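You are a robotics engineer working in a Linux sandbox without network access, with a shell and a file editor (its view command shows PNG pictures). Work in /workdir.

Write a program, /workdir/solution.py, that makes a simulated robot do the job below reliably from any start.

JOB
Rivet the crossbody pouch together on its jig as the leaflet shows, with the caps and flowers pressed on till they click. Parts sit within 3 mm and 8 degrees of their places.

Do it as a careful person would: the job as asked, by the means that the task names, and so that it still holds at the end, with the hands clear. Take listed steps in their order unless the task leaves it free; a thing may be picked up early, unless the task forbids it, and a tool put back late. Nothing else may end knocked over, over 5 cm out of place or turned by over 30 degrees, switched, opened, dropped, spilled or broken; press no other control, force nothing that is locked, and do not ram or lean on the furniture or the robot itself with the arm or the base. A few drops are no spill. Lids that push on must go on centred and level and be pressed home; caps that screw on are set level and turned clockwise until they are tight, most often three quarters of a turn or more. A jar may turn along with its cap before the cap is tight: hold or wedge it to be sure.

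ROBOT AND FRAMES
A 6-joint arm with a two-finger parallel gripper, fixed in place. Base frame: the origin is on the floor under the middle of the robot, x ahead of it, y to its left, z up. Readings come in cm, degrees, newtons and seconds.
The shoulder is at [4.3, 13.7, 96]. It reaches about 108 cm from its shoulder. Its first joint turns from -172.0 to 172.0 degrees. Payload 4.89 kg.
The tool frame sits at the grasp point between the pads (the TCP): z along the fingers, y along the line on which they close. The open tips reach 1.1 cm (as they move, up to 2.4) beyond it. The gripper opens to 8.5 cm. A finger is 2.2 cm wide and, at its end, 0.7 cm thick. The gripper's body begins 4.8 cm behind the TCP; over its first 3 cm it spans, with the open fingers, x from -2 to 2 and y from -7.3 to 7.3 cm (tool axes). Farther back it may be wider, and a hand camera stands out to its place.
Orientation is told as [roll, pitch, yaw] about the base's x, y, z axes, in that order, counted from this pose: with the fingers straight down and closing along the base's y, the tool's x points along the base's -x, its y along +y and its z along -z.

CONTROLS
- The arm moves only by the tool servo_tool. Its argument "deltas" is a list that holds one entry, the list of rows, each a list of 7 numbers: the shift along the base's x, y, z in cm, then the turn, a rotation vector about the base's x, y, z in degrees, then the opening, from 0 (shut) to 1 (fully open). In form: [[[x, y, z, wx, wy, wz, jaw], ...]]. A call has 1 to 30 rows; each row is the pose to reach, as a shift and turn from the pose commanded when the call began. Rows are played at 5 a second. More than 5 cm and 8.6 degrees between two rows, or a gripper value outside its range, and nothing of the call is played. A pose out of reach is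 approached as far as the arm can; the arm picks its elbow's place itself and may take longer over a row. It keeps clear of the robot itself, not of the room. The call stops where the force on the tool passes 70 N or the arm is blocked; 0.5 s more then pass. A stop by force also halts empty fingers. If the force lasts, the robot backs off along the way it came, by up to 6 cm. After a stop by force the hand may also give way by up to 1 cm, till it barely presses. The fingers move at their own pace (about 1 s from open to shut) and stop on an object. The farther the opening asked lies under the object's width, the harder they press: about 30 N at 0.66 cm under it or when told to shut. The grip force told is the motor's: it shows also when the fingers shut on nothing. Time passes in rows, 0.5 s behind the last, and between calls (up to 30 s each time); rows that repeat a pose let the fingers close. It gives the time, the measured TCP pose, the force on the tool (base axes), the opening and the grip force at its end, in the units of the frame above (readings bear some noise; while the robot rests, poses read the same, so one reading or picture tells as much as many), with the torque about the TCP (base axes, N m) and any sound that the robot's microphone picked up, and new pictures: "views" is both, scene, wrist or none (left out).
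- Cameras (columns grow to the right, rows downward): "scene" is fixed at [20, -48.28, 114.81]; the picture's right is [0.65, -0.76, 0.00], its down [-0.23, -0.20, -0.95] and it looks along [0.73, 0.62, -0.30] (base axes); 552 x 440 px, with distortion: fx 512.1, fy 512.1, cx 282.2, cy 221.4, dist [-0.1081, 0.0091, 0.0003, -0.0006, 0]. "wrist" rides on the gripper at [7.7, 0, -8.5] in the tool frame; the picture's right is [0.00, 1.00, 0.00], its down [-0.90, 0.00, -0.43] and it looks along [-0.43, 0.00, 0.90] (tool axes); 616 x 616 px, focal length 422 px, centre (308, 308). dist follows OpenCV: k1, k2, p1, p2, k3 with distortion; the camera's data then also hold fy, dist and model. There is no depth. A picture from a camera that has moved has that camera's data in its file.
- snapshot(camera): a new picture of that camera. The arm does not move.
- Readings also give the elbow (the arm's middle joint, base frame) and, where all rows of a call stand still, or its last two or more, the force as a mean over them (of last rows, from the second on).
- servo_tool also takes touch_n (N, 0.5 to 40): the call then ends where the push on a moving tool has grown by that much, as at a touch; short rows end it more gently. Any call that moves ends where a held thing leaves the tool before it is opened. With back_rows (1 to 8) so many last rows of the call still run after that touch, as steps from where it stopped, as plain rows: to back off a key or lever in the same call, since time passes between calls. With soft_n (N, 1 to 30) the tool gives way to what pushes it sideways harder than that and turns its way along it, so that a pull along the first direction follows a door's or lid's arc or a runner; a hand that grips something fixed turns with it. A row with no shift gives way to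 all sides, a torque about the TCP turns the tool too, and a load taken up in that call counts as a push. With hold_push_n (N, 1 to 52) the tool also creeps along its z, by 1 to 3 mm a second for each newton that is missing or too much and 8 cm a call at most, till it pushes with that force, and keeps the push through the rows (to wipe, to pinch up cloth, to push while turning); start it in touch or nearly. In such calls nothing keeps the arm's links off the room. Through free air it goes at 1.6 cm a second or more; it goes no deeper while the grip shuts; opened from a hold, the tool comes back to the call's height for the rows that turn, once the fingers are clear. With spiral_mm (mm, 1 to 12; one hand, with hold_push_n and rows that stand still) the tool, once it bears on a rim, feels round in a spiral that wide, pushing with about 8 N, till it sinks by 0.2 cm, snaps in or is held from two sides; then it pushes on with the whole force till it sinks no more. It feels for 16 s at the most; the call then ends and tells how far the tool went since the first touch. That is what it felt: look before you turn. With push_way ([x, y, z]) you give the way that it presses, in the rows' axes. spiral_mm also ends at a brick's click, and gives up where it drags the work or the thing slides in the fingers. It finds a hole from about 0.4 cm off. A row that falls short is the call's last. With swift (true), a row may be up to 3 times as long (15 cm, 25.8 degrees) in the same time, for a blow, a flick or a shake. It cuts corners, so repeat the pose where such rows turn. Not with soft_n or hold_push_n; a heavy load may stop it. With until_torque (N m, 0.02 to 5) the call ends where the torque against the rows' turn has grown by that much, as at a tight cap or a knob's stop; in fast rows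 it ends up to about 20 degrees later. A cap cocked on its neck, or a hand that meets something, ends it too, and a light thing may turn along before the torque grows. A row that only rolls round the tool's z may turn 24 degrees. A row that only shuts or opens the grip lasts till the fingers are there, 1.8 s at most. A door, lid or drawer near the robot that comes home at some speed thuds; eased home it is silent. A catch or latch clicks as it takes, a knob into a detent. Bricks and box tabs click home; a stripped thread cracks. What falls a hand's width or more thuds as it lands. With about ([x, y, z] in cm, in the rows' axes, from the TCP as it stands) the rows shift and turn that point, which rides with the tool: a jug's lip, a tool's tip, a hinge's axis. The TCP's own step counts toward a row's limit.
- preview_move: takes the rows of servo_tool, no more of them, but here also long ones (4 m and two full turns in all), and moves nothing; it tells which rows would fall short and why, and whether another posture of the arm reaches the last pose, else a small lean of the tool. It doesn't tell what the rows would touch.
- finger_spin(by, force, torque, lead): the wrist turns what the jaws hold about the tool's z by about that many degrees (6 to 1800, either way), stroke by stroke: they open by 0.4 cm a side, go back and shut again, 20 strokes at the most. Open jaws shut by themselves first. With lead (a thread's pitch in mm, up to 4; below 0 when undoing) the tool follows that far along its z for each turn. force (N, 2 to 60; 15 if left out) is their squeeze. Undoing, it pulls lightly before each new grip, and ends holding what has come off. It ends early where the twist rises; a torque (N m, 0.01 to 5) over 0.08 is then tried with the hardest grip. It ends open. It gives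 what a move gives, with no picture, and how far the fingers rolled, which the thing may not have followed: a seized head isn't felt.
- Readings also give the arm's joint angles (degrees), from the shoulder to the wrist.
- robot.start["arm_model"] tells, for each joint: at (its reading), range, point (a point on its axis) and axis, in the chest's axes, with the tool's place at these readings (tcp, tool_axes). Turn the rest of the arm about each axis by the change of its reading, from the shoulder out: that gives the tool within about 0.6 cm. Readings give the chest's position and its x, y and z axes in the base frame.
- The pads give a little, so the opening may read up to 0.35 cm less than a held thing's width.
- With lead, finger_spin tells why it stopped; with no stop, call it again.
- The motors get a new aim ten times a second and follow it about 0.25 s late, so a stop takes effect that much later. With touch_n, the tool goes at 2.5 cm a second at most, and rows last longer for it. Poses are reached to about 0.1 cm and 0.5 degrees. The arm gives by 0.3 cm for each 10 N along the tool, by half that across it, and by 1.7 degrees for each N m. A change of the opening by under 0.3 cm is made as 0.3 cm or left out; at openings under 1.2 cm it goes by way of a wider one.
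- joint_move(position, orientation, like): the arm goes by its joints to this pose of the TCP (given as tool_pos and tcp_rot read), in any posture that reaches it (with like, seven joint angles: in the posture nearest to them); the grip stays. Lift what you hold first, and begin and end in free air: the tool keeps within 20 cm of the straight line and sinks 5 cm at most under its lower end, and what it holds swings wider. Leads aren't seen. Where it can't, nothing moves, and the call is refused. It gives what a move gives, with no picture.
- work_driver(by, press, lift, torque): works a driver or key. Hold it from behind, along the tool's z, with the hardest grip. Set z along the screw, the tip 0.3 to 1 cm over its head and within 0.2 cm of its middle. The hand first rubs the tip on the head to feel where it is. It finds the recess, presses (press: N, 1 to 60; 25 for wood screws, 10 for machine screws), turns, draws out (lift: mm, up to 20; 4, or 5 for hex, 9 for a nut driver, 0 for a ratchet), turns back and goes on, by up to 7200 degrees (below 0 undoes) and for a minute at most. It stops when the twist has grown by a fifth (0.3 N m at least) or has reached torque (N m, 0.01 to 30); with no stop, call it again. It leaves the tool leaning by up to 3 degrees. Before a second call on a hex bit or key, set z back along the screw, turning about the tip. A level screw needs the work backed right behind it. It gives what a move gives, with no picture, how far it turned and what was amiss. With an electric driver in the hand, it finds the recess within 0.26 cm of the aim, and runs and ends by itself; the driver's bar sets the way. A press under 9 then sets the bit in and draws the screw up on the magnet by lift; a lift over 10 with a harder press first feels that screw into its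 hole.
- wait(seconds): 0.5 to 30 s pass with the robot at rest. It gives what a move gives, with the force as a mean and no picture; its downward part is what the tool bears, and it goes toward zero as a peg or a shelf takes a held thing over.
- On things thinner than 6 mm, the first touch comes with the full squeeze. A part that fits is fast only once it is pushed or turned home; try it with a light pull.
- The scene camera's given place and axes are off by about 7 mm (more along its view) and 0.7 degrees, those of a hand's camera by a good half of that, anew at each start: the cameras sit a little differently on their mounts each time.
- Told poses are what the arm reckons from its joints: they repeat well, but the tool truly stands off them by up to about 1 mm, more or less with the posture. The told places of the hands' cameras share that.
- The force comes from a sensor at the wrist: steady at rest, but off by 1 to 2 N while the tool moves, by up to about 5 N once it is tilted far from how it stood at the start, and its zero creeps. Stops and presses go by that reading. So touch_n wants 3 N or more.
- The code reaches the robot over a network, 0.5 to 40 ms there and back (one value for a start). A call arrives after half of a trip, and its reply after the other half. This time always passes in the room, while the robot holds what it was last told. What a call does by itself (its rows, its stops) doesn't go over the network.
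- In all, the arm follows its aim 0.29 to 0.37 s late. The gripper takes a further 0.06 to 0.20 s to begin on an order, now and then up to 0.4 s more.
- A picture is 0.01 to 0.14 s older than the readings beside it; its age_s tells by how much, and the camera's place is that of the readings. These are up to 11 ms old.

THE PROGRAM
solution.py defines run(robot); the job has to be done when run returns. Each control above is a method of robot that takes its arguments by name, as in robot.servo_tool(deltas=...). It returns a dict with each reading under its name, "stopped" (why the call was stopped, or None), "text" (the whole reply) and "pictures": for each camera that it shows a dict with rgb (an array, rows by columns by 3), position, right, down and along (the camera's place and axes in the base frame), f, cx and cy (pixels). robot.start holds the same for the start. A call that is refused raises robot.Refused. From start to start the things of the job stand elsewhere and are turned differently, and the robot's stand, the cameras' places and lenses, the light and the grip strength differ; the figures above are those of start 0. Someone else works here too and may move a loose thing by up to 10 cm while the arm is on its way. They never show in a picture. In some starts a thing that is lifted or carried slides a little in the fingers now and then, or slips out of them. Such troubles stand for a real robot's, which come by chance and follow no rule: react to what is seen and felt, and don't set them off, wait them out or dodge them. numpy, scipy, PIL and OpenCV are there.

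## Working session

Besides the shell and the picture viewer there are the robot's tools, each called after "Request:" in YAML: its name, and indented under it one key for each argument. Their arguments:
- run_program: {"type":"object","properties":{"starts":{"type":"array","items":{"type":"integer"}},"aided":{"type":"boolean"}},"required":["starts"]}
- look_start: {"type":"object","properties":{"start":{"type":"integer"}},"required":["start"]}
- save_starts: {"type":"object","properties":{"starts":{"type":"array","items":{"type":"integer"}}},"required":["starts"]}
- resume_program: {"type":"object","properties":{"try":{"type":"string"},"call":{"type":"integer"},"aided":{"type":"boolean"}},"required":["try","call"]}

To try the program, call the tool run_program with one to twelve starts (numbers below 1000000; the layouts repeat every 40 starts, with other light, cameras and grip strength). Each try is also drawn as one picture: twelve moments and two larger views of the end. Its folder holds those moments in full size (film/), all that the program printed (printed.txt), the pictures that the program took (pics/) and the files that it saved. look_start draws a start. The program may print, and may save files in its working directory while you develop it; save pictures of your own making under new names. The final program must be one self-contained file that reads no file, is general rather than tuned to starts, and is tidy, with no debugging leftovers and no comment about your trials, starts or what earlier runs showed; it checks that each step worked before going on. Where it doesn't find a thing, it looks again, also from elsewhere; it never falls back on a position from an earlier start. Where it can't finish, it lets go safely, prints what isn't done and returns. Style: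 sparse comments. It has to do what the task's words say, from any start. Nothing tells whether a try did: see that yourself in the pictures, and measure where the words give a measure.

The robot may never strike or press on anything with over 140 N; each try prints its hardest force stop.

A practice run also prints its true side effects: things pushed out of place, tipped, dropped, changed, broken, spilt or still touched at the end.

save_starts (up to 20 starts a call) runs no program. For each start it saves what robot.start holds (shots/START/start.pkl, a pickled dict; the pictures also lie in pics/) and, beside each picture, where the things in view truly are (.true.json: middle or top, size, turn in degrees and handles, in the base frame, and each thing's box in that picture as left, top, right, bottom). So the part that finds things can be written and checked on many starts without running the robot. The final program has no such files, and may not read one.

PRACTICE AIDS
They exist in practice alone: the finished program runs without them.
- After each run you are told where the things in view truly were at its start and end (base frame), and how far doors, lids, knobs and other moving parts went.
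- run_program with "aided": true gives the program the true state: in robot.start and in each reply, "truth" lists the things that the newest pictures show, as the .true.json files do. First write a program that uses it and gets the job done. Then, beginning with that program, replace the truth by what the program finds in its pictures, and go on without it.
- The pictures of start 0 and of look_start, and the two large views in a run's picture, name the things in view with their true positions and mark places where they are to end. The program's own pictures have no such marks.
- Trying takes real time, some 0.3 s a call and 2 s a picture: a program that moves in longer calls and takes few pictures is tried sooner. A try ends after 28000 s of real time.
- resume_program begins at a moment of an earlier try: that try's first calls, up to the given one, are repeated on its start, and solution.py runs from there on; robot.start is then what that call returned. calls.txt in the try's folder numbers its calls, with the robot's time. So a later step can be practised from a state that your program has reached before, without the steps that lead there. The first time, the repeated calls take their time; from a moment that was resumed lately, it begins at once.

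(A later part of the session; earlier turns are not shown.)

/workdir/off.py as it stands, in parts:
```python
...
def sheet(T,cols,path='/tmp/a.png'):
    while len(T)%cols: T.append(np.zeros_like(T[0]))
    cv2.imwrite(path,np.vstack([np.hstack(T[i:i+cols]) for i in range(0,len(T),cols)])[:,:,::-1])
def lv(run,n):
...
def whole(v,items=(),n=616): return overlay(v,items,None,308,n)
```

```bash
cd /workdir && cat src/a_geom.py src/b_shapes.py src/c_vision.py
```

```text
"""Rivets the crossbody pouch together on its jig, in the leaflet's order. Units: cm, degrees, N."""
import collections
import contextlib
import copy
import functools
import itertools

import cv2
import numpy as np
from scipy.optimize import least_squares
from scipy.spatial.transform import Rotation

UP = np.array([0.0, 0.0, 1.0])
TOOL_DOWN = np.diag([-1.0, 1.0, -1.0])


def turn(vector):
    return Rotation.from_rotvec(np.array(vector, float), degrees=True).as_matrix()


def turn_of(matrix):
    return Rotation.from_matrix(matrix).as_rotvec(degrees=True)


def wrap(angle, period=360.0):
    return (angle + period / 2) % period - period / 2


def heading(vector):
    return float(np.degrees(np.arctan2(vector[1], vector[0])))


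def apart(a, b):
    return float(np.hypot(a[0] - b[0], a[1] - b[1]))


def leaning(yaw, lean):
    """Tool axes with the fingertips swung out from straight down by lean, toward yaw."""
    return turn([0, 0, yaw]) @ turn([0, -lean, 0]) @ TOOL_DOWN


class Pose:
    def __init__(self, t=(0, 0, 0), R=None, yaw=0.0):
        self.t = np.array(t, float)
        self.R = turn([0, 0, yaw]) if R is None else R

    def __call__(self, points):
        return np.asarray(points, float) @ self.R.T + self.t

    def __mul__(self, other):
        return Pose(self(other.t), self.R @ other.R)

    def inverse(self):
        return Pose(-self.R.T @ self.t, self.R.T)

    def shifted(self, by):
        return Pose(self.t + by, self.R)

    def raised(self, by):
        return self.shifted(UP * by)

    def turned(self, R, about):
        return Pose(R @ (self.t - about) + about, R @ self.R)

    @property
    def yaw(self):
        return heading(self.R[:, 0])

    @property
    def slant(self):
        return float(np.degrees(np.arccos(np.clip(self.R[2, 2], -1, 1))))


# Shapes are unions of convex point sets. The jig's x runs from its near sockets to the far ones.

def circle(radius, z, centre=(0, 0), n=24):
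    a = np.linspace(0, 2 * np.pi, n, endpoint=False)
    return np.c_[centre[0] + radius * np.cos(a), centre[1] + radius * np.sin(a), np.full(n, z)]


def lathe(profile, centre=(0, 0)):
    return np.vstack([circle(r, z, centre) for r, z in profile])


def box(xs, ys, zs):
    return np.array(list(itertools.product(xs, ys, zs)), float)


def prism(outline, *heights):
    return np.vstack([np.c_[outline[:, :2], np.full(len(outline), z)] for z in heights])


def rounded(x0, x1, half, near, far):
    """Outline of a rectangle whose near and far corners are rounded by these radii."""
    a = np.radians(np.linspace(0, 90, 7))
    side = np.vstack([np.c_[x0 + near * (1 - np.cos(a)), half - near * (1 - np.sin(a))],
                      np.c_[x1 - far * (1 - np.cos(a)), half - far * (1 - np.sin(a))]])
    return np.vstack([side, side * [1, -1]])


class Edge:
    """An outline across which a colour measure drops. With through, it is seen through a hole."""

    def __init__(self, measure, pieces, cover=(), through=False):
        self.measure, self.pieces, self.cover, self.through = measure, list(pieces), list(cover), through


class Part:
    def __init__(self, name, edges, centre, radius, height):
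        self.name, self.edges = name, edges
        self.centre, self.radius, self.height = np.array(centre, float), radius, height
        self.pieces = self.proud = [piece for edge in edges for piece in edge.pieces]
        self.solid = np.vstack([piece for edge in edges for piece in edge.pieces + edge.cover])
        self.holes = np.zeros((1, 3))
        self.middle = self.centre

    def squashed(self, ratio, yaw):
        """The part turned by yaw, and then squashed along y."""
        shape = turn([0, 0, yaw]).T * [1, ratio, 1]
        edges = [Edge(e.measure, [p @ shape for p in e.pieces], [p @ shape for p in e.cover]) for e in self.edges]
        return Part(self.name, edges, self.centre, self.radius, self.height)


SOCKETS = [np.array([u, v, 0.0]) for u in (13.5, 9.5, 0.0) for v in (4.4, -4.4)]
SOCKET_DEPTH = 0.3
RING_RADIUS = 0.78
SHEET = 0.23
CAP_SEAT = 0.77
MAT_UNDER_JIG = 0.88
TABLE_UNDER_JIG = 1.38
REST_CENTRE = np.array([13.5, 7.6, 0.5])
JIG_SOLIDS = [box((-2.8, 20.2), (-9.9, 9.9), (0,))] + [solid * [1, side, 1] for side in (1, -1) for solid in (
    box((11.8, 15.2), (5.35, 9.85), (0.5,)), box((11.8, 15.2), (5.35, 6.3), (0.85,)))]
MAT_SIZE = (20.35, 28.4)
TRAY_SOLIDS = [box((-11, 11), (-15, 15), (0,))] + [solid * [side, side, 1] for side in (1, -1) for solid in (
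    box((10.15, 11), (-15, 15), (0.8,)), box((-11, 11), (14.15, 15), (0.8,)))]

RING = Part("socket ring", [Edge("rust", [circle(0.86, 0, n=36)]), Edge("-rust", [circle(0.72, 0, n=36)])], (0, 0, 0), 0.9, 0)
POST_HEAD = lathe([(0.45, 0.0), (0.605, 0.13), (0.605, 0.24)])
POST_STEM = lathe([(0.247, 0.23), (0.247, 1.45), (0.147, 1.66)])
POST = Part("rivet post", [Edge("yellow", [POST_HEAD, POST_STEM])], (0, 0, 0.8), 0.6, 1.66)
POST_TIP = Part("post's tip", [Edge("yellow", [lathe([(0.247, 1.0), (0.247, 1.45), (0.147, 1.66)])], [circle(0.3, 0.95)])],
                (0, 0, 1.4), 0.25, 1.66)
CAP_BODY = lathe([(0.54, 0.0), (0.58, 0.17), (0.58, 0.75), (0.53, 0.82), (0.33, 0.9), (0.1, 0.95)])
CAP = Part("rivet cap", [Edge("yellow", [CAP_BODY])], (0, 0, 0.45), 0.6, 0.95)

PETALS = [lathe([(0.535, 0.4), (0.535, 0.81)], c) for c in circle(1.045, 0, n=12)[1::2]]
BUTTON = lathe([(0.58, 0.81), (0.58, 1.1)])
HUB = lathe([(0.72, 0.0), (0.72, 0.4)])
FLOWER_BODY = PETALS + [lathe([(0.95, 0.4), (0.95, 0.81)])]
YELLOW = Part("yellow flower", [Edge("yellow", FLOWER_BODY, [BUTTON, HUB])], (0, 0, 0.7), 1.55, 1.17)
PINK = Part("pink flower", [Edge("pink", FLOWER_BODY, [BUTTON, HUB])], (0, 0, 0.7), 1.55, 1.17)
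OVERTURNED = Pose((0, 0, 1.17), turn([180, 0, 0]))
STUDS = {YELLOW: np.array([4.7, -1.9, SHEET]), PINK: np.array([2.9, 1.6, SHEET])}
STUD_HEIGHT = 0.55
FACING = 0.06

# A tab's x runs from its hole to its ring.
TAB_STRAP = prism(rounded(-0.83, 3.3, 0.89, 0.2, 0.0), 0, SHEET)
TAB_FOLD = np.vstack([box((2.85 - half, 2.85 + half), (-0.89, 0.89), (z,))
                      for half, z in ((0.48, 0.0), (0.48, 0.7), (0.39, 0.91), (0.18, 1.0))])
RING_PATH = np.array([(2.85, 1.25, 0.5)] + [(3.48 + 1.27 * np.sin(a), 1.25 * np.cos(a), 0.5)
                                           for a in np.linspace(0, np.pi, 9)] + [(2.85, -1.25, 0.5)])
RING_WIRE = 0.185 * np.vstack([circle(np.cos(a), np.sin(a), n=8) for a in np.radians([-75, -35, 0, 35, 75])])
TAB_RING = [np.vstack([a + RING_WIRE, b + RING_WIRE])
            for a, b in zip(RING_PATH, np.roll(RING_PATH, -1, axis=0))]
TAB_HOLE = [circle(0.35, 0), circle(0.35, SHEET)]
TAB = Part("strap tab", [Edge("-light", [TAB_STRAP, TAB_FOLD], TAB_RING[:-1]),
                         Edge("yellow", TAB_RING[:-1], [TAB_FOLD, TAB_RING[-1]]),
                         Edge("light", TAB_HOLE, through=True)], (2.05, 0, 0.3), 3.0, 1.05)


def panel(name, length, knob, corner):
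    holes = [s for s in SOCKETS if s[0] < length]
    knob_body = lathe([(0.75, SHEET), (0.79, 0.45), (0.79, 1.16), (0.65, 1.34)], (knob, 0))
    bores = [[circle(0.34, 0, h), circle(0.34, SHEET, h)] for h in holes]
    face = prism(rounded(0.11, length - 1.01, 4.19, 0.0, max(corner - 1.0, 0.0)), SHEET)
    rim = prism(rounded(-0.9, length, 5.2, 0.8, corner), 0, SHEET)
    edges = [Edge("white", [face], [knob_body] + [b[1] for b in bores]), Edge("-light", [rim], [knob_body]),
             Edge("tan", [knob_body])] + [Edge("light", b, [face], through=True) for b in bores]
    part = Part(name, edges, (knob, 0, 0.7), 0.8, 1.33)
    part.length, part.holes, part.proud, part.middle = length, np.array(holes), [knob_body], face.mean(axis=0)
    return part


BACK = panel("back panel", 18.3, 16.3, 4.05)
TALL = panel("tall pocket", 14.5, 12.1, 0.0)
SHORT = panel("short pocket", 10.5, 8.1, 0.0)
PANELS = [BACK, TALL, SHORT]
POCKET_FACE = Part("pocket's face", SHORT.edges[:1], SHORT.middle, 0, 0)
FAMILIES = (PANELS, [PINK], [YELLOW], [POST, CAP, TAB])


def family_of(part):
    return next(family for family in FAMILIES if part in family)


FULL_OPENING = 8.5
PAD_HALF = 1.1


def tip_reach(opening):
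    """How far the fingertips stand beyond the tool's centre point."""
    return float(np.sqrt(5.7 ** 2 - (opening / 2 - 0.65) ** 2) - 3.3)


def finger_shapes(opening):
    y, z = opening / 2, tip_reach(opening)
    pad = box((-PAD_HALF, PAD_HALF), (y, y + 0.65), (z - 3.8, z))
    back = np.vstack([box((-0.8, 0.8), (y + 0.3, y + 1.35), (z - 0.55,)),
                      box((-0.8, 0.8), (y + 0.3, y + 1.7), (z - 3.8,))])
    links = np.vstack([box((-1.3, 1.3), (y + 0.1, y + 1.6), (z - 3.8,)), box((-0.8, 0.8), (y + 3.4,), (z - 3.8,)),
                       box((-2.0, 2.0), (0.3, 7.3), (-6.5,))])
    return [piece * [1, side, 1] for piece in (pad, back, links) for side in (1, -1)]


@functools.lru_cache(None)
def finger_points(opening):
    """Points spread over the edges and faces of the fingers."""
    shares = np.linspace(0, 1, 9)[:, None]
    return np.vstack([a + shares * (b - a) for piece in finger_shapes(opening) for a, b in itertools.combinations(piece, 2)])


class Relief:
    """A height map of the bench round the jig."""

    def __init__(self, jig, solids):
        self.corner = jig.t[:2] - (40, 80)
        heights = np.full((1600, 800), jig.t[2] - TABLE_UNDER_JIG, np.float32)
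        for solid in sorted(solids + [jig(s) for s in JIG_SOLIDS], key=lambda s: s[:, 2].max()):
            cv2.fillConvexPoly(heights, cv2.convexHull(self.cells(solid)), float(solid[:, 2].max()))
        self.heights = cv2.dilate(heights, np.ones((3, 3)))

    def cells(self, points):
        return np.int32(np.clip(np.round((points[..., :2] - self.corner) * 10), 0, (799, 1599)))

    def __call__(self, points):
        cells = self.cells(points)
        return self.heights[cells[..., 1], cells[..., 0]]

    def clearance(self, tool, *openings):
        points = tool(np.vstack([finger_points(opening) for opening in openings]))
        return float(np.min(points[:, 2] - self(points)))


class View:
    """A wrist picture, with the camera placed from the tool's pose and the mount."""

    def __init__(self, picture, tool, mount, opening, balance):
        self.picture, self.tool, self.opening = picture, tool, opening
        self.camera = tool * mount
        self.focal = np.array([picture["f"], picture.get("fy", picture["f"])], float)
        self.middle = np.array([picture["cx"], picture["cy"]], float) - 0.5
        rgb = np.asarray(picture["rgb"], np.float32)
        if picture.get("dist") is not None:
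            K = np.array([[self.focal[0], 0, self.middle[0]], [0, self.focal[1], self.middle[1]], [0, 0, 1]])
            rgb = cv2.undistort(rgb, K, np.array(picture["dist"], float))
        self.rgb = cv2.GaussianBlur(rgb, (0, 0), 0.7) * np.float32(balance)
        self.measures = {}

    def local(self, points):
        return (np.asarray(points, float) - self.camera.t) @ self.camera.R

    def project(self, points):
        q = self.local(points)
        return q[..., :2] / np.maximum(q[..., 2:], 0.3) * self.focal + self.middle

    def rays(self, pixels):
        flat = (np.asarray(pixels, float) - self.middle) / self.focal
        return np.concatenate([flat, np.ones_like(flat[..., :1])], axis=-1) @ self.camera.R.T

    def on_plane(self, pixels, z):
        rays = self.rays(pixels)
        return self.camera.t + rays * (z - self.camera.t[2]) / np.minimum(rays[..., 2:], -0.02)

    def scale(self, point):
        return self.focal[0] / max(self.local(point)[2], 1.0)

    def draw(self, pieces, pose):
        mask = np.zeros(self.rgb.shape[:2], np.uint8)
        for piece in pieces:
            hull = cv2.convexHull(np.int32(self.project(pose(piece)) * 16))
            cv2.fillConvexPoly(mask, hull, 1, shift=4)
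        return mask

    def free(self):
        hidden = cv2.dilate(self.draw(finger_shapes(self.opening), self.tool), np.ones((5, 5), np.uint8))
        hidden[:2] = hidden[-2:] = hidden[:, :2] = hidden[:, -2:] = 1
        return np.float32(1 - hidden)

    def without(self, things):
        """The same view with these placed parts blanked out."""
        other = copy.copy(self)
        for part, pose in things:
            other.free = other.free * (1 - cv2.dilate(self.draw(part.proud, pose), np.ones((7, 7), np.uint8)))
        return other

    def brass(self):
        """Where the view is more golden than the ground round about."""
        behind = cv2.morphologyEx(cv2.GaussianBlur(self["gold"], (0, 0), 2.0), cv2.MORPH_OPEN, np.ones((75, 75)))
        return self["gold"] > 0.21 + 0.55 * behind

    def navy(self):
        return np.float32((self["blue"] > 0.0) & (self["light"] < 0.68))

    def __getitem__(self, name):
        if name.startswith("-"):
            return -self[name[1:]]
        if name not in self.measures:
            r, g, b = cv2.split(self.rgb)
            self.measures[name] = np.float32({
                "gold": lambda: (np.minimum(r, g) - b) / (np.minimum(r, g) + b + 20),
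                "yellow": lambda: (np.minimum(r, g) - b) / 150,
                "rust": lambda: (r - g) / 150,
                "pink": lambda: (r + b - 2 * g) / 150,
                "tan": lambda: (r - b) / 200,
                "brown": lambda: (r - b) / (r + b + 20),
                "red": lambda: (r - np.maximum(g, b)) / (r + 20),
                "green": lambda: (g - r) / (g + r + 20),
                "blue": lambda: (b - g) / (b + g + 20),
                "magenta": lambda: (r + b - 2 * g) / (r + g + b + 30),
                "white": lambda: np.minimum(np.minimum(r, g), b) / 255,
                "light": lambda: np.sqrt(g / 255),
            }[name]())
        return self.measures[name]

    @staticmethod
    def sample(image, pixels):
        pixels = np.float32(pixels)
        grid = pixels.reshape(-1, pixels.shape[-2] if pixels.ndim > 2 else 1, 2)
        if not grid.size:
            return np.zeros(pixels.shape[:-1], np.float32)
        return cv2.remap(image, grid, None, cv2.INTER_LINEAR).reshape(pixels.shape[:-1])

    def blobs(self, mask, z, least, most):
        """Connected regions with an area between least and most (cm2), as pixel arrays."""
        count, labels, stats, centres = cv2.connectedComponentsWithStats(np.uint8(mask & (self.free > 0)))
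        for i in np.flatnonzero(stats[1:, 4] >= 8) + 1:
            spot = self.on_plane(centres[i], z)
            if least <= stats[i, 4] / self.scale(spot) ** 2 <= most and apart(spot, self.camera.t) < 60:
                x, y, w, h = stats[i, :4]
                yield np.argwhere(labels[y:y + h, x:x + w] == i)[:, ::-1] + [x, y]


def hull_of(view, pose, piece):
    """Corners (in the piece's frame and in pixels) and outward normals of a piece's silhouette."""
    pixels = view.project(pose(piece))
    order = cv2.convexHull(np.float32(pixels), returnPoints=False)[:, 0]
    corners = pixels[order]
    sides = np.roll(corners, -1, axis=0) - corners
    lengths = np.maximum(np.linalg.norm(sides, axis=1), 1e-6)
    normals = sides[:, ::-1] * [1, -1] / lengths[:, None]
    normals *= np.sign(np.sum(normals * (corners - corners.mean(0))))
    return piece[order], corners, normals, lengths


def outline(view, pose, edge):
    """Visible points of an edge, in the part's frame, with their outward normals in the picture."""
    hulls = [hull_of(view, pose, piece) for piece in edge.pieces + edge.cover]
    points, normals = [np.zeros((0, 3))], [np.zeros((0, 2))]
    for k, (corners, _, outward, lengths) in enumerate(hulls[:len(edge.pieces)]):
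        ends = np.cumsum(np.minimum(lengths, 900))
        along = np.arange(0.5, ends[-1], max(1.5, ends[-1] / 500))
        side = np.searchsorted(ends, along)
        share = ((ends[side] - along) / np.minimum(lengths, 900)[side])[:, None]
        spots = corners[side] * share + np.roll(corners, -1, axis=0)[side] * (1 - share)
        pixels = view.project(pose(spots))
        keep = (view.sample(view.free, pixels) > 0.99) & (view.local(pose(spots))[:, 2] > 1.5)
        for j, (_, others, facing, _) in enumerate(hulls):
            if j != k:
                outside = (pixels @ facing.T - np.sum(others * facing, axis=1)).max(axis=1)
                if j >= len(edge.pieces):
                    keep &= outside > 1.5
                else:
                    keep &= outside < 0.1 if edge.through else outside > 0.2
        points.append(spots[keep])
        normals.append(outward[side][keep])
    return np.vstack(points), np.vstack(normals)


def find_drops(view, measure, pixels, normals, reach):
    """Offset along each normal at which the measure drops most, and by how much."""
    steps = np.arange(-reach - 1.5, reach + 1.51, 0.5)
    profile = view.sample(view[measure], pixels[:, None] + steps[:, None] * normals[:, None])
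    drop, steps = profile[:, :-4] - profile[:, 4:], steps[2:-2]
    best = np.argmax(drop[:, 1:-1] * np.exp(-0.4 * (steps[1:-1] / reach) ** 2), axis=1) + 1
    before, at, after = (drop[np.arange(len(best)), best + k] for k in (-1, 0, 1))
    bend = np.maximum(2 * at - before - after, 1e-4)
    return steps[best] + 0.5 * np.clip(0.5 * (after - before) / bend, -1, 1), at


class Fit:
    """A part's pose, with the share of each of its edges that was found there, and how snugly."""

    def __init__(self, part, pose, shares, counts, snug):
        self.part, self.pose, self.shares, self.counts, self.snug = part, pose, shares, counts, snug
        self.share = shares[0]
        self.place = pose(part.middle)
        self.examined = False


FLAT = (0.5, 0.5, 0.01, 0.02, 0.02, 8.0)
ROUND = (0.5, 0.5, 0.01, 0.02, 0.02, 0.02)
FREE = (0.6, 0.6, 0.5, 10.0, 10.0, 10.0)


def fit(views, part, guess, spread, reach=0.5, axes=None):
    """Refines a pose on the part's edges. spread is the doubt in it: shifts and turns along axes."""
    views, edges = views if isinstance(views, list) else [views], part.edges
    axes = np.kron(np.eye(2), np.eye(3) if axes is None else axes)
    prior = np.zeros((6 + len(edges),) * 2)
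    prior[:6, :6] = axes @ np.diag(1 / np.square(spread)) @ axes.T
    prior[6:, 6:] = np.eye(len(edges)) / 0.3 ** 2
    pose, bias = guess, np.zeros(len(edges))
    widest = float(np.clip(reach * views[0].scale(guess(part.centre)), 3, 30))
    for width in [widest, widest, *np.geomspace(widest, 2.0, 4)[1:]]:
        pivot = pose(part.centre)
        rows, gaps, groups, seen = [], [], [], []
        for view, (k, edge) in itertools.product(views, enumerate(edges)):
            points, normals = outline(view, pose, edge)
            world = pose(points)
            gap, drop = find_drops(view, edge.measure, view.project(world), normals, round(2 * width) / 2)
            q, n = view.local(world), normals * view.focal
            pull = np.c_[n, -np.sum(n * q[:, :2], axis=1) / q[:, 2]] / q[:, 2:] @ view.camera.R.T
            rows.append(np.c_[pull, np.radians(np.cross(world - pivot, pull)), np.tile(np.eye(len(edges))[k], (len(q), 1))])
            gaps.append(gap - bias[k])
            groups.append(np.full(len(q), k))
            seen.append(np.clip((drop - 0.02) / 0.05, 0, 1))
        rows, gaps, groups, seen = np.vstack(rows), *map(np.concatenate, (gaps, groups, seen))
        off = np.r_[pivot - guess(part.centre), turn_of(pose.R @ guess.R.T), bias]
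        step = np.zeros(len(off))
        for soft in np.geomspace(width / 1.5, max(width / 5, 0.5), 5):
            weight = seen / (1 + ((gaps - rows @ step) / soft) ** 2) ** 2
            step = np.linalg.solve(rows.T @ (rows * weight[:, None]) + prior, rows.T @ (weight * gaps) - prior @ off)
        pose, bias = pose.turned(turn(step[3:6]), pivot).shifted(step[:3]), bias + step[6:]
    gaps = np.where(seen > 0.4, np.abs(gaps - rows @ step), 9)
    counts = np.bincount(groups, minlength=len(edges))
    shares = np.bincount(groups, gaps < 1, len(edges)) / np.maximum(counts, 1)
    return Fit(part, pose, shares, counts, np.exp(-2 * gaps ** 2).sum() / max(len(gaps), 1))


def find_rings(view, z):
    """Pixels of the middles of the whole red socket rings in a view."""
    r, g, b = cv2.split(view.rgb)
    strength = np.clip(r - np.maximum(g, b) - 8, 0, None)
    mask = cv2.dilate(np.uint8((view["red"] > 0.13) & (view["gold"] < 0.13) & (view["magenta"] > 0.1)), np.ones((3, 3)))
    found = []
    for pixels in view.blobs(mask > 0, z, 0.15, 3.0):
        spots, weight = view.on_plane(pixels, z)[:, :2], strength[pixels[:, 1], pixels[:, 0]] + 1e-3
        root = np.sqrt(weight)
        *centre, rest = np.linalg.lstsq(np.c_[2 * spots, np.ones(len(spots))] * root[:, None],
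                                        np.sum(spots ** 2, axis=1) * root, rcond=None)[0]
        radius = np.sqrt(max(rest + np.dot(centre, centre), 0))
        away = spots - centre
        scatter = np.sqrt(np.average((np.linalg.norm(away, axis=1) - radius) ** 2, weights=weight))
        sectors = np.histogram(np.arctan2(away[:, 1], away[:, 0]), 12, (-np.pi, np.pi))[0]
        if abs(radius / RING_RADIUS - 1) < 0.25 and scatter < 0.12 and np.count_nonzero(sectors) >= 11:
            found.append(view.project([*centre, z]))
    return found
```

```bash
cd /workdir && cat src/d_find.py src/e_arm.py
```

```text
def find_jig(view):
    """The jig's pose from its two lilac rests, borne out by the red rings before them."""
    depth = view.camera.t[2] - 30
    lilac = (view["magenta"] > 0.06) & (view["blue"] > 0.04) & (view["white"] > 0.3)
    rests = [(p.mean(axis=0), len(p)) for p in view.blobs(lilac, depth, 2, 60)]
    best, most = None, 3.5
    for (a, size_a), (b, size_b) in itertools.permutations(rests, 2):
        z = view.camera.t[2] - 30 * 2 * REST_CENTRE[1] / apart(view.on_plane(a, depth), view.on_plane(b, depth))
        left, right = view.on_plane(a, z), view.on_plane(b, z)
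        if not all(5 < n / view.scale(p) ** 2 < 18 for n, p in ((size_a, left), (size_b, right))):
            continue
        jig = Pose((left + right) / 2, yaw=heading(left - right) - 90) * Pose(-REST_CENTRE * [1, 0, 1])
        near = np.vstack([circle(r, 0) for r in np.arange(0.3, 1.4, 0.1)])
        redness = [view.sample(view["red"], view.project(jig(s + near))) for s in SOCKETS]
        rings = sum(np.percentile(r, 93) - np.median(r) > 0.025 for r in redness)
        if rings > most:
            best, most = jig, rings
    return best


def navy_share(view, pixels, z):
    """How much of the ground just outside a region is navy, as a panel's border is."""
    corners = view.on_plane(cv2.convexHull(np.int32(pixels))[:, 0], z)
    middle = (corners.min(axis=0) + corners.max(axis=0)) / 2
    lengths = np.linalg.norm(np.roll(corners, -1, axis=0) - corners, axis=1)
    border = np.vstack([np.linspace(a, b, 1 + int(4 * n)) for a, b, n in zip(corners, np.roll(corners, -1, axis=0), lengths)])
    border += 0.5 * (border - middle) / np.linalg.norm(border - middle, axis=1)[:, None]
    return view.sample(view.navy, view.project(border)).mean()


def regions(view, family, z):
    """The regions of a view that have the colour and about the size of a family of parts."""
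    if family is PANELS:
        masks, areas = [view["white"] > level for level in (0.45, 0.3, 0.6)], (25, 170)
    elif PINK in family:
        masks, areas = [(view["magenta"] > 0.1) & (view["red"] > 0.12)], (2.5, 14)
    else:
        masks, areas = [view.brass], (3.5, 14) if YELLOW in family else (0.4, 4.0)
    for mask in masks:
        for pixels in view.blobs(cv2.morphologyEx(np.uint8(mask), cv2.MORPH_CLOSE, np.ones((3, 3))) > 0, z, *areas):
            if family is not PANELS or navy_share(view, pixels, z) > 0.35:
                yield pixels


def overlap(view, found, pixels):
    """Intersection over union of a fitted silhouette and a region of the picture."""
    region = np.zeros(view.free.shape, np.uint8)
    region[pixels[:, 1], pixels[:, 0]] = 1
    cv2.drawContours(region, cv2.findContours(region, cv2.RETR_EXTERNAL, cv2.CHAIN_APPROX_SIMPLE)[0], -1, 1, -1)
    shape = view.draw(found.part.pieces, found.pose) * np.uint8(view.free)
    region |= shape & view.draw(found.part.edges[0].cover, found.pose)
    return np.count_nonzero(shape & region) / max(np.count_nonzero(shape | region), 1)


def tab_guesses(view, pixels, z):
    """Searches round a piece of gold ring for the navy strap that belongs to it."""
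    ring = np.vstack([RING_PATH[1:-1], (RING_PATH[1:-2] + RING_PATH[2:-1]) / 2])
    strap = box((-0.6, 0.7, 1.4, 2.0, 2.8), (-0.6, 0.6), (SHEET,))
    beside = np.vstack([box((0.0, 1.0), (-1.4, 1.4), (0,)), [(-1.3, 0, 0)]])
    middle = view.on_plane(pixels.mean(axis=0), z + 0.5) - UP * 0.5
    shifts = box(np.arange(-1.2, 1.3, 0.2), np.arange(-1.2, 1.3, 0.2), (0,))
    gold = cv2.GaussianBlur(np.float32(view.brass), (0, 0), 1.0)
    best, most = [], 1.0
    for yaw in range(0, 360, 8):
        pose = Pose(middle, yaw=yaw) * Pose((-4.0, 0, 0))
        score = sum(weight * view.sample(image, view.project(pose(points) + shifts[:, None])).mean(axis=1)
                    for weight, image, points in ((1, gold, ring), (1, view.navy, strap), (-0.3, view.navy, beside)))
        if score.max() > most:
            best, most = [pose.shifted(shifts[np.argmax(score)])], score.max()
    return best


def panel_guesses(view, part, pixels, z):
    """Tells a panel by the size of its white face; its knob shows which way it lies."""
    centre, size, angle = cv2.minAreaRect(np.float32(view.on_plane(pixels, z + SHEET)[:, :2]))
    for quarter in range(4):
        length, width = size[quarter % 2], size[1 - quarter % 2]
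        if abs(width / 8.4 - 1) < 0.2 and abs(length / (part.length - 1.1) - 1) < 0.2:
            pose = Pose([*centre, z], yaw=angle + 90 * quarter) * Pose((0.45 - part.length / 2, 0, 0))
            knob = view.sample(view["brown"], view.project(pose(part.centre + circle(0.4, 0))))
            if np.mean(knob > 0.2) > 0.15:
                yield pose


def guesses(view, part, pixels, z, anyhow):
    """Poses in which a part seen as this region may rest on the level z; with anyhow, fallen over as well."""
    if part in PANELS:
        return panel_guesses(view, part, pixels, z)
    if part is TAB:
        return tab_guesses(view, pixels, z)
    attitudes = [(0, yaw) for yaw in ((0, 20, -20) if part in STUDS else (0,))]
    if anyhow and part in (POST, CAP):
        attitudes += [(106 if part is POST else 90, yaw) for yaw in range(0, 360, 40)] + [(180, 0)] * (part is CAP)
    middle = view.on_plane(pixels.mean(axis=0), z + 0.5) - UP * 0.5
    turns = [turn([0, 0, yaw]) @ turn([0, -tip, 0]) for tip, yaw in attitudes]
    return [Pose(middle - R @ UP * [0.5, 0.5, 0] - UP * (part.pieces[0] @ R[2]).min() * (R[2, 2] < 0.9), R) for R in turns]


def hollow(view, pose):
    """Whether a flower shows the dark hole in its hub where its button should be."""
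    hole, rim = (np.median(view.sample(view.rgb[..., 0], view.project(pose(circle(radius, 1.1))))) for radius in (0.15, 0.5))
    return hole < 0.7 * rim


def worth(found, sights):
    """How well a fit explains the regions seen; 0 if it does not."""
    if found.part in PANELS:
        marks = found.share - 0.1, found.shares[2] + 0.2
    elif found.part is TAB:
        marks = found.share + 0.22, found.shares[1] + 0.1
    else:
        marks = found.share, np.mean([overlap(view, found, pixels) for view, pixels in sights]) - 0.03
    return sum(marks) + found.snug - 0.04 * (found.pose.slant > 50) if min(marks) > 0.58 else 0


def identify(sights, parts, levels):
    """The part that best explains a region. Seen from several sides, it need not lie flat on one of the levels."""
    views, anyhow = [view for view, _ in sights], len(sights) > 1
    best, most = None, 0
    for part in parts:
        if part is TAB and most > 2.1:
            break
        starts = sights if part is TAB or part in PANELS else sights[:1]
        for (view, pixels), z in itertools.product(starts, levels):
            for guess in guesses(view, part, pixels, z, anyhow):
                if part in PANELS:
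                    spread = (1.0, 1.0, 0.3, 2.0, 2.0, 5.0)
                else:
                    spread = (0.5, 0.5, 0.04 if anyhow else 0.01, 0.02, 0.02, 0.02 if part in (POST, CAP) and guess.slant < 1 else 10)
                fits = [fit(views, part, guess, spread, 0.9 if part in PANELS else 0.4)]
                if part in STUDS and hollow(view, fits[0].pose):
                    fits = [fit(views, part, fits[0].pose * OVERTURNED, spread, 0.3)]
                if anyhow:
                    fits = [fit(views, part, fits[0].pose, spread, 0.3)]
                    fits += [fit(views, part, fit(views, part, fits[0].pose, FREE, 0.5).pose, FREE, 0.3)]
                for found, doubt in zip(fits, (0, 0.3)):
                    found.worth = worth(found, sights) - doubt
                    if found.worth > most:
                        best, most = found, found.worth
    return best


def find_parts(view, ground, level):
    """The parts that stand whole in a view, and the odd regions that look like parts but fit none.
    ground gives the height under a point, or None where no part can be."""
    found, odd = [], []
    for family in FAMILIES:
        for pixels in list(regions(view, family, level)):
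            z = ground(view.on_plane(pixels.mean(axis=0), level + 0.5))
            z = z and ground(view.on_plane(pixels.mean(axis=0), z + 0.5))
            if z is None or view.free[pixels[:, 1], pixels[:, 0]].mean() < 0.5:
                continue
            spot = view.on_plane(pixels.mean(axis=0), z + 0.5)
            if family is PANELS and any(apart(spot, f.place) < 3 for f in found):
                continue
            best = identify([(view, pixels)], family, [z])
            if best:
                found.append(best)
                view = view.without([(best.part, best.pose)])
            else:
                odd.append((family, spot, pixels))
    return found, [(family, spot) for family, spot, pixels in odd if view.free[pixels[:, 1], pixels[:, 0]].mean() > 0.5
                   and not (family is PANELS and any(f.part in PANELS and apart(spot, f.place) < 3 for f in found))]


def crossing(sights):
    """The point nearest to the lines of sight."""
    rays = [view.rays(pixels.mean(axis=0)) for view, pixels in sights]
    across = [np.eye(3) - np.outer(ray, ray) / (ray @ ray) for ray in rays]
    return np.linalg.solve(sum(across), sum(a @ view.camera.t for a, (view, _) in zip(across, sights)))


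def find_strays(views, family, parts, spot, relief):
    """Those of these parts of a family that lie near a spot in any attitude, from views of several sides."""
    reach, link = (8, 5) if family is PANELS else (2.8, 1.5)
    seen = [[(view.on_plane(p.mean(axis=0), spot[2]), p) for p in regions(view, family, spot[2])] for view in views]
    seeds = sorted((place for group in seen for place, _ in group if apart(place, spot) < reach), key=lambda p: apart(p, spot))
    found, tried = [], set()
    for seed in seeds:
        nearest = [(view, *min(group, key=lambda region: apart(region[0], seed))) for view, group in zip(views, seen) if group]
        sights = [(view, pixels) for view, place, pixels in nearest if apart(place, seed) < link]
        areas = [len(pixels) / view.scale(seed) ** 2 for view, pixels in sights]
        sights = [sight for sight, area in zip(sights, areas) if 0.5 < area / np.median(areas) < 1.6]
        key = tuple(id(pixels) for _, pixels in sights)
        if len(sights) < 2 or key in tried or len(tried) > 5 or any(apart(seed, f.place) < max(link / 1.5, f.part.radius) for f in found):
            continue
        tried.add(key)
        middle = crossing(sights)
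        under = relief(middle + np.vstack([circle(share * link, 0) for share in (0.1, 0.3, 0.6)]))
        levels = [z for z, _ in collections.Counter(np.round(under, 2)).most_common(2)]
        best = identify(sights, parts, levels) or identify(sights, parts, [np.clip(middle[2], under.min(), under.max() + 2) - 0.5])
        if best and not any(apart(best.place, f.place) < 0.8 for f in found):
            found.append(best)
    return found


def seen_well(found):
    return found.shares[1] > 0.55 and found.share > 0.3 if found.part is TAB else found.share > 0.65


def refit(view, found, reach):
    spread = ROUND if found.part in (POST, CAP) else (0.5, 0.5, 0.05, 0.5, 0.5, 3) if found.part in PANELS else FLAT
    return fit(view, found.part, found.pose, spread, reach)


class Unfinished(Exception):
    """The job cannot go on."""


class Trouble(Exception):
    """Something went amiss that another attempt may put right."""


class Arm:
    """Moves the tool through poses and keeps the newest readings."""

    def __init__(self, robot):
        self.robot, self.clicks, self.held_width = robot, 0, None
        self.read(robot.start)
        self.aim, self.jaw = self.tool, min(self.opening, FULL_OPENING)
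        model = robot.start["arm_model"]
        points = np.array(model["point"]) + robot.start["chest position"]
        across, tool_z = np.array(model["axis"][1]), self.tool.R[:, 2]

        def gap(a, b):
            return np.linalg.norm(np.cross(a - b, across))

        self.base = points[0]
        self.stretch = gap(points[3], points[1]) + gap(points[4], points[3])
        self.hand = np.dot(self.tool.t - points[5], tool_z)
        wrist = self.tool.t - self.hand * tool_z
        self.side, self.crank = np.dot(wrist - self.base, across), gap(wrist, points[4])

    def read(self, reply):
        self.reply = reply
        self.tool = Pose(reply["tool_pos"], Rotation.from_euler("xyz", reply["tcp_rot"], degrees=True).as_matrix() @ TOOL_DOWN)
        self.opening = reply["gripper_width"]
        self.force = np.array(reply.get("mean force", reply["contact_force"]), float)
        self.clicks += any(line.startswith("heard") and ("snap" in line or "click" in line)
                           for line in reply["text"].splitlines())

    def bearing(self, pose):
        """Direction of the arm's plane with the tool at a pose."""
        wrist = pose.t - self.hand * pose.R[:, 2] - self.base
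        return heading(wrist) - np.degrees(np.arcsin(np.clip(self.side / np.hypot(*wrist[:2]), -1, 1)))

    def slack(self, pose):
        """How much farther the arm could stretch with the tool at a pose."""
        across = turn([0, 0, self.bearing(pose)])[:, 1]
        crank = np.cross(pose.R[:, 2], across)
        end = pose.t - self.hand * pose.R[:, 2] - self.crank * crank / np.linalg.norm(crank) - self.side * across
        return self.stretch - np.linalg.norm(end - self.base)

    def wrist_turn(self, pose):
        return wrap(heading(pose.R[:, 1]) - 90 - self.bearing(pose))

    def reaches(self, pose, slack=0.4):
        return self.slack(pose) > slack and abs(self.wrist_turn(pose)) < 171

    def drawn_in(self, pose, slack):
        while self.slack(pose) < slack:
            pose = pose.shifted(turn([0, 0, self.bearing(pose)]) @ [-0.1, 0, 0])
        return pose

    def between(self, a, b, step):
        """Poses from a to b, turning the way round that the wrist allows."""
        swing = self.wrist_turn(b) + self.bearing(b) - self.wrist_turn(a) - self.bearing(a)
        rest = turn_of(turn([0, 0, -swing]) @ b.R @ a.R.T)
        count = int(np.ceil(max(np.linalg.norm(b.t - a.t) / step, (abs(swing) + np.linalg.norm(rest)) / 7.5, 1e-3)))
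        return [self.drawn_in(Pose(a.t + (b.t - a.t) * s, turn([0, 0, swing * s]) @ turn(rest * s) @ a.R), 0.05)
                for s in np.arange(1, count + 1) / count]

    def play(self, poses, opening=None, look=False, **options):
        """Plays poses as rows. Returns whether the last one was reached without a stop."""
        self.jaw = self.jaw if opening is None else opening
        for first in range(0, len(poses), 28):
            rows = np.round([[*(p.t - self.aim.t), *turn_of(p.R @ self.aim.R.T), self.jaw / FULL_OPENING]
                             for p in poses[first:first + 28]], 2)
            views = "wrist" if look and first + 28 >= len(poses) else "none"
            self.read(self.robot.servo_tool(deltas=[rows.tolist()], views=views, **options))
            log_call(self, None)  #DEV
            stopped = self.reply["stopped"] or "out of reach" in self.reply["text"]
            self.aim = self.tool if stopped else Pose(self.aim.t + rows[-1, :3], turn(rows[-1, 3:6]) @ self.aim.R)
            if self.held_width and self.opening < self.held_width - 0.3:
                self.held_width = None
                raise Trouble("the part left the fingers")
            if stopped:
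                return False
        return True

    def move(self, *way, step=4.0, **options):
        poses = []
        for pose in way:
            poses += self.between(poses[-1] if poses else self.aim, pose, step)
        reached = self.play(poses + poses[-1:], **options)
        if reached and np.linalg.norm(self.tool.t - self.aim.t) < 0.15:
            drift = turn(0.25 * turn_of(self.tool.R @ self.aim.R.T))
            self.aim = Pose(self.aim.t + 0.25 * (self.tool.t - self.aim.t), drift @ self.aim.R)
        return reached

    def settle(self, pose, points, within):
        """Comes to a pose afresh until these points, which ride with the tool, read as in place."""
        for attempt in range(7):
            miss = self.tool(points) - pose(points)
            if np.hypot(miss[:, 0], miss[:, 1]).max() < within * (1 + attempt / 8) and np.abs(miss[:, 2]).max() < 0.2:
                return
            aside = pose.shifted(turn([0, 0, 100 * attempt]) @ [0.2, 0.15, 0.1])
            if np.ptp(miss, axis=0).max() > within / 2:
                aside = aside.turned(turn([0, 0, 1.5 * (-1) ** attempt]), aside.t)
            self.move(aside, aside, pose, step=1.0)

    def grip(self, opening):
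        self.held_width = None
        self.play([self.aim] * 3, opening)
```

```bash
cd /workdir && cat src/f_look.py; cat off.py; cat build.py; ls runs/032_start82 | head -30
```

```text
LEAN = 18.0
CARRY = 2.3


class Step:
    """A part and its seat on the jig. Over the seat, it meets its mate at the height entry and comes
    to rest at the height rest. The mark is a part that shows where the seat truly is."""

    def __init__(self, name, part, seat, entry, rest=0.0, mark=None, mark_at=None):
        self.name, self.part, self.seat, self.entry, self.rest = name, part, seat, entry, rest
        self.mark, self.mark_at = mark, mark_at
        self.done = False


def leaflet(jig):
    posts = [jig * Pose(socket - UP * SOCKET_DEPTH) for socket in SOCKETS]
    tip = POST.height - SOCKET_DEPTH
    for n, post in enumerate(posts, 1):
        yield Step(f"post {n}", POST, post, SOCKET_DEPTH, 0.0, RING, post.raised(SOCKET_DEPTH))
    for layer, part in enumerate(PANELS):
        yield Step(part.name, part, jig.raised(layer * SHEET), tip - layer * SHEET)
    for name, socket, post, yaw in zip(("left tab", "right tab"), SOCKETS, posts, (90, -90)):
        yield Step(name, TAB, jig * Pose(socket + UP * 2 * SHEET, yaw=yaw), tip - 2 * SHEET, 0.05, POST_TIP, post)
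    for n, (socket, post) in enumerate(zip(SOCKETS, posts), 1):
        yield Step(f"cap {n}", CAP, jig * Pose(socket + UP * CAP_SEAT), tip - CAP_SEAT, 0.15, POST_TIP, post)
    pocket = jig.raised(2 * SHEET + FACING)
    for part, stud in STUDS.items():
        yield Step(part.name, part, pocket * Pose(stud), STUD_HEIGHT, 0.1, POCKET_FACE, pocket)


class Lookout:
    """Finds the jig, the trays and the loose parts with the wrist camera."""

    def __init__(self, robot):
        self.arm = Arm(robot)
        picture = robot.start["pictures"]["wrist"]
        self.told_mount = self.mount = self.arm.tool.inverse() * Pose(picture["position"], self.axes(picture))
        self.balance = np.ones(3)
        self.jig = None
        self.trays = {}
        self.loose = []
        self.steps = []

    @property
    def seated(self):
        return [(step.part, step.seat) for step in self.steps if step.done]

    @property
    def mat_level(self):
        return self.jig.t[2] - MAT_UNDER_JIG

    @staticmethod
    def axes(picture):
        return Rotation.from_matrix(np.c_[picture["right"], picture["down"], picture["along"]]).as_matrix()

    def view(self):
        arm = self.arm
        picture = arm.reply["pictures"].get("wrist") or arm.robot.snapshot(camera="wrist")["pictures"]["wrist"]
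        tool = Pose(arm.tool.t, self.axes(picture) @ self.told_mount.R.T)
        view = View(picture, tool, self.mount, arm.opening, self.balance)
        log_view(self, view)  #DEV
        return view

    def travel(self, *way, hang=0.3, step=4.0, **options):
        """Rises clear of the work, passes over the given poses and comes down at the last."""
        def clear(pose):
            tip = pose([[x, 0, tip_reach(1.3)] for x in (-PAD_HALF, PAD_HALF)])[:, 2].min()
            return pose.raised(max(0.0, self.jig.t[2] + CARRY + hang - tip))

        if not self.arm.move(*map(clear, (self.arm.aim, *way)), way[-1], step=step, **options):
            raise Trouble("the arm was stopped on its way")

    def look_at(self, point, height, yaw=0.0, lean=15.0, slope=30.0):
        """A view of a point from height above it, along a line that slopes this far from plumb."""
        R = leaning(yaw, lean)
        camera = point + turn([0, 0, yaw]) @ [-height * np.tan(np.radians(slope)), 0, height]
        self.travel(self.arm.drawn_in(Pose(camera - R @ self.mount.t, R), 0.8), opening=FULL_OPENING, look=True)
        return self.view()

    def locate_jig(self):
        arm = self.arm
        level = max(arm.tool.t[2], arm.base[2] + 8)
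        for ahead, left in ((62, 15), (62, -10), (62, 40), (48, 15), (48, -20), (48, 45), (62, 5), (62, 28)):
            arm.move(Pose([arm.base[0] + ahead, left, level], leaning(0, 12)), opening=FULL_OPENING, look=True)
            self.jig = find_jig(self.view())
            if self.jig and self.calibrate():
                self.steps = list(leaflet(self.jig))
                return
        raise Unfinished("the jig was not found")

    def calibrate(self):
        """Solves for the camera's mount and the jig's pose from the socket rings, seen from several sides."""
        sights = []
        for u, height, yaw, lean, slope in ((6.5, 17, 0, 12, 30), (5, 16, 65, 14, 33), (5, 16, -65, 14, 33),
                                            (6.5, 13, 0, 32, 48), (5, 14, 0, 0, 20)):
            view = self.look_at(self.jig([u, 0, 0]), height, yaw, lean, slope)
            if not sights:
                plate = view.project(self.jig(box(np.arange(2, 12), np.arange(-2.5, 3), (0,))))
                grey = np.array([np.median(view.sample(c, plate)) for c in cv2.split(view.rgb)])
                self.balance = grey.mean() / grey
                view = self.view()
            for pixel in find_rings(view, self.jig.t[2]):
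                gaps = [apart(self.jig(s), view.on_plane(pixel, self.jig.t[2])) for s in SOCKETS]
                if min(gaps) < 1.9:
                    sights.append((view, SOCKETS[np.argmin(gaps)], pixel))
        if len(sights) < 14:
            return False

        def solved(x):
            return self.told_mount * Pose(x[:3], turn(x[3:6])), Pose(x[6:9], yaw=x[9])

        def misses(x):
            mount, jig = solved(x)
            for view, _, _ in sights:
                view.camera = view.tool * mount
            gaps = [(view.on_plane(pixel, jig.t[2]) - jig(socket))[:2] for view, socket, pixel in sights]
            return np.r_[np.concatenate(gaps), 0.02 * x[:6]]

        result = least_squares(misses, np.r_[np.zeros(6), self.jig.t, self.jig.yaw], loss="soft_l1", f_scale=0.03)
        print("calib", len(sights), result.x, result.fun.std(), self.balance)  #DEV
        if np.median(np.abs(result.fun)) > 0.05:
            return False
        self.mount, self.jig = solved(result.x)
        return True

    def wanted(self, part):
        return any(step.part is part and not step.done for step in self.steps)

    def relief(self, things):
        solids = [tray(solid) for tray in self.trays.values() for solid in TRAY_SOLIDS]
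        return Relief(self.jig, solids + [pose(piece) for part, pose in things for piece in part.pieces])

    @property
    def things(self):
        return self.seated + [(f.part, f.pose) for f in self.loose]

    @property
    def panels(self):
        return [(part, pose) for part, pose in self.things if part in PANELS]

    def note(self, view):
        """Updates what lies loose from a view. Returns the odd spots in it."""
        relief = self.relief([(part, pose) for part, pose in self.seated if part in PANELS])

        def ground(spot):
            u, v, _ = self.jig.inverse()(spot)
            return float(np.sort(relief(spot + circle(0.7, 0, n=8)))[2]) if -16 < u < 21.5 and abs(v) < 58 else None

        def still_there(f):
            if f.examined or view.sample(view.free, view.project(f.pose(f.part.solid))).min() < 0.99:
                return True
            again = refit(view, f, 0.3)
            return seen_well(again) and apart(again.place, f.place) < 0.3

        self.loose = list(filter(still_there, self.loose))
        found, odd = find_parts(view.without(self.things), ground, self.mat_level)
        odd = [(family, spot) for family, spot in odd
               if not any(f.part in family and apart(f.place, spot) < (3 if family is PANELS else 0.8) for f in self.loose)]
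        self.loose += [f for f in found if self.wanted(f.part)
                       and not any(g.part is f.part and apart(f.place, g.place) < 1 for g in self.loose)]
        print("note", f"v{_n[0]}", [(f.part.name[:1] + f.part.name.split()[1][:2], *np.round(self.jig.inverse()(f.place)[:2], 1).tolist()) for f in found], "odd", [(fam[0].name, *np.round(self.jig.inverse()(s)[:2], 1).tolist()) for fam, s in odd])  #DEV
        return odd

    def survey(self, side):
        """Looks over the tray on one side of the jig and measures where it stands."""
        middle = self.trays[side].t if side in self.trays else self.jig([1, 29 * side, -1])
        for _ in range(3):
            view = self.look_at(middle, 22, slope=38)
            mats = [view.on_plane(p, self.mat_level) for p in view.blobs(view["green"] > 0.04, self.mat_level, 20, 1000)]
            mats = [spots for spots in mats if self.jig.inverse()(spots.mean(axis=0))[1] * side > 10]
            if not mats:
                break
            centre, size, angle = cv2.minAreaRect(np.float32(np.vstack(mats)[:, :2]))
            middle = np.array([*centre, self.mat_level])
            if np.abs(np.sort(size) - MAT_SIZE).max() < 0.6:
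                self.trays[side] = Pose(middle, yaw=wrap(angle + 90 * (size[0] > size[1]), 180)) * Pose((-0.08, 0, 0))
                break
            print("NOTRAY", size)  #DEV
            if side in self.trays:
                break
        return self.note(view)

    def examine(self, family, spot):
        """Looks at a spot from three sides, to tell what lies there and how."""
        big = family is PANELS
        self.loose = [f for f in self.loose if f.part not in family or apart(f.place, spot) > (3 if big else 1)]
        views = [self.look_at(spot, 20 if big else 12, yaw, LEAN, 40).without(self.things) for yaw in (0, 55, -55)]
        strays = find_strays(views, family, list(filter(self.wanted, family)), spot, self.relief(self.panels))
        for found in strays:
            found.examined = True
            self.loose = [f for f in self.loose if f.part is not found.part or apart(f.place, found.place) > 1] + [found]
        print("EXAMINED", f"v{_n[0]}", family[0].name, self.jig.inverse()(spot), [(found.part.name, self.jig.inverse()(found.pose.t), round(found.pose.slant), round(found.pose.yaw), round(float(found.worth), 2)) for found in strays])  #DEV

    def look_again(self, part, spot):
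        """After a mishap with a part, finds out what has changed round a spot."""
        before = list(self.loose)
        odd = self.note(self.look_at(np.r_[spot[:2], self.jig.t[2]], 24 if part in PANELS else 18, slope=36))
        moved = [(family_of(f.part), f.place) for f in self.loose if f not in before]
        tried = []
        for family, place in sorted(moved + odd, key=lambda pair: apart(pair[1], spot)):
            known = any(f.examined and f.part in family and apart(f.place, place) < max(f.part.radius, 1) for f in self.loose)
            known |= any(other is family and apart(place, there) < 1.5 for other, there in tried)
            if apart(place, spot) < 13 and not known and len(tried) < 4 and (family is not PANELS or part in PANELS):
                tried.append((family, place))
                self.examine(family, place)

    def find(self, part, near):
        """The loose part of a kind that is nearest to a point; looks farther afield while none is known."""
        home = 1 if part in (BACK, TALL) else -1
        places = [home, (7, 0), (-4, 13), (9, 18), (-4, 36), (9, 38), -home, (-4, -4), (9, -16), (-4, -18), (3, 48), home]
        dismissed = []
        while not any(f.part is part for f in self.loose):
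            if not places:
                raise Unfinished(f"no {part.name} could be found")
            place = places.pop(0)
            odd = self.survey(place) if place in (1, -1) else self.note(self.look_at(self.jig([place[0], place[1] * home, -1]), 20, slope=36))
            for family, spot in odd:
                if part in family and not any(f.part is part for f in self.loose) and all(apart(spot, s) > 1.5 for s in dismissed):
                    dismissed.append(spot)
                    self.examine(family, spot)
        return min((f for f in self.loose if f.part is part), key=lambda f: apart(f.place, near) - 100 * f.examined)


import pickle,glob,sys
OFFLINE=True
src=''.join(open(f).read() for f in sorted(glob.glob('/workdir/src/**.py')))
exec(src+open('/workdir/dev_tail.py').read())
np.set_printoptions(precision=3,suppress=True,linewidth=170)
def load(p): return pickle.load(open(p,'rb'))
def axes_of(pc):
    u,_,v=np.linalg.svd(np.c_[pc['right'],pc['down'],pc['along']]); return u@v
M0=np.c_[[0,1,0],[-.9028,0,-.4305],[-.4305,0,.9028]]; u,_,v=np.linalg.svd(M0); M0=u@v
def tool_of(pc): return Pose(pc['tool_pos'],axes_of(pc)@M0.T)
def mount_of(x): return Pose(np.array([7.7,0,-8.5])+x[:3],M0@turn(x[3:6]))
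def overlay(view,items,centre=None,h=60,n=480,fingers=False):
    uv=view.middle if centre is None else view.project(centre); k=n/(2*h)
    M=np.array([[-k,0,n/2+k*uv[0]],[0,-k,n/2+k*uv[1]]])
    im=cv2.warpAffine(np.uint8(np.clip(view.picture['rgb'],0,255)),M,(n,n),flags=cv2.INTER_CUBIC)
    for edges,pose in items:
        for e in edges:
            P,N=outline(view,pose,e)
            for q in view.project(pose(P))@M[:,:2].T+M[:,2]: cv2.circle(im,(int(q[0]*8),int(q[1]*8)),5,(255,0,255) if e.measure!='magenta' else (0,255,255),-1,cv2.LINE_AA,3)
    if fingers:
        for p in finger_shapes(view.opening):
            q=hull_of(view,view.tool,p)[1]@M[:,:2].T+M[:,2]; cv2.polylines(im,[np.int32(q*8)],True,(0,255,0),1,cv2.LINE_AA,3)
    return im
def sheet(T,cols,path='/tmp/a.png'):
    while len(T)%cols: T.append(np.zeros_like(T[0]))
    cv2.imwrite(path,np.vstack([np.hstack(T[i:i+cols]) for i in range(0,len(T),cols)])[:,:,::-1])
def lv(run,n):
    d=load(glob.glob(f'/workdir/runs/{run}*/v{n:03d}.pkl'.replace('/*/','/'))[0] if glob.glob(f'/workdir/runs/{run}*/v{n:03d}.pkl'.replace('/*/','/')) else glob.glob(f'/workdir/runs/{run}*/**/v{n:03d}.pkl',recursive=True)[0])
    pic=dict(d['pic']); pic['rgb']=cv2.imdecode(d['png'],cv2.IMREAD_UNCHANGED)
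    v=View(pic,Pose(*d['tool']),Pose(*d['mount']),d['opening'],d['balance'])
    j=Job.__new__(Job); j.jig=d['jig'] and Pose(*d['jig']); P={p.name:p for p in (POST,CAP,TAB,YELLOW,PINK,BACK,TALL,SHORT)}
    j.loose=[]; j.barred=[]; j.trays={}; j.mount=Pose(*d['mount']); j.steps=list(leaflet(j.jig)) if j.jig else []
    for s_ in j.steps[:len(d['seated'])]: s_.done=True
    if 'state' in d: j.__dict__.update(_rich(d['state']))
    v.job=j
    return v
def whole(v,items=(),n=616): return overlay(v,items,None,308,n)
import glob,sys,base64
src=''.join(open(f).read() for f in sorted(glob.glob('/workdir/src/*.py')))
if 'final' in sys.argv:
    src=''.join(l for l in src.splitlines(True) if '#DEV' not in l).replace(" if 'RESUME' not in globals() else resume_job(robot)","")
else:
    src+=open('/workdir/dev_tail.py').read()
    for a in sys.argv[1:]:
        if ':' in a:
            r,c=a.split(':'); f=glob.glob(f'/workdir/runs/{r}*/state{int(c):03d}.pkl')[0]
            src+='RESUME = %r\n'%base64.b64encode(open(f,'rb').read())
        else: src+=open(a).read()
compile(src,'s','exec'); open('/workdir/solution.py','w').write(src)
calls.txt
film
film.png
log.txt
pics
printed.txt
solution.py
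state006.pkl
state016.pkl
state026.pkl
state035.pkl
state046.pkl
state058.pkl
state067.pkl
state077.pkl
state078.pkl
state091.pkl
state101.pkl
state117.pkl
state128.pkl
state137.pkl
state149.pkl
state159.pkl
state160.pkl
state163.pkl
v001.pkl
v002.pkl
v003.pkl
v004.pkl
v005.pkl
```

```bash
cd /workdir && cat > /tmp/v.py <<'E'
from off import *
T=[whole(lv('032_start82',n),n=460) for n in (8,41,42,43,50,53,54,68)]
sheet(T,4)
E
PYTHONPATH=/workdir python /tmp/v.py; cat runs/032_start82/calls.txt | sed -n 100,118p | cut -c1-260
```

```text
100 220.4 s servo_tool
101 222.1 s servo_tool
102 225.5 s servo_tool
103 227.9 s servo_tool
104 230.0 s servo_tool
105 231.5 s servo_tool
106 235.7 s servo_tool
107 240.1 s servo_tool
108 241.5 s servo_tool
109 243.2 s servo_tool
110 244.8 s servo_tool
111 247.9 s servo_tool
112 250.1 s servo_tool
113 253.0 s servo_tool
114 257.4 s servo_tool
115 262.4 s servo_tool
116 265.4 s servo_tool
117 269.7 s servo_tool
118 274.6 s servo_toolTraceback (most recent call last):
  File "/tmp/v.py", line 1, in <module>
    from off import *
  File "/workdir/off.py", line 4, in <module>
    exec(src+open('/workdir/dev_tail.py').read())
    ~~~~^^^^^^^^^^^^^^^^^^^^^^^^^^^^^^^^^^^^^^^^^
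  File "<string>", line 8, in <module>
ModuleNotFoundError: No module named 'cv2'
```

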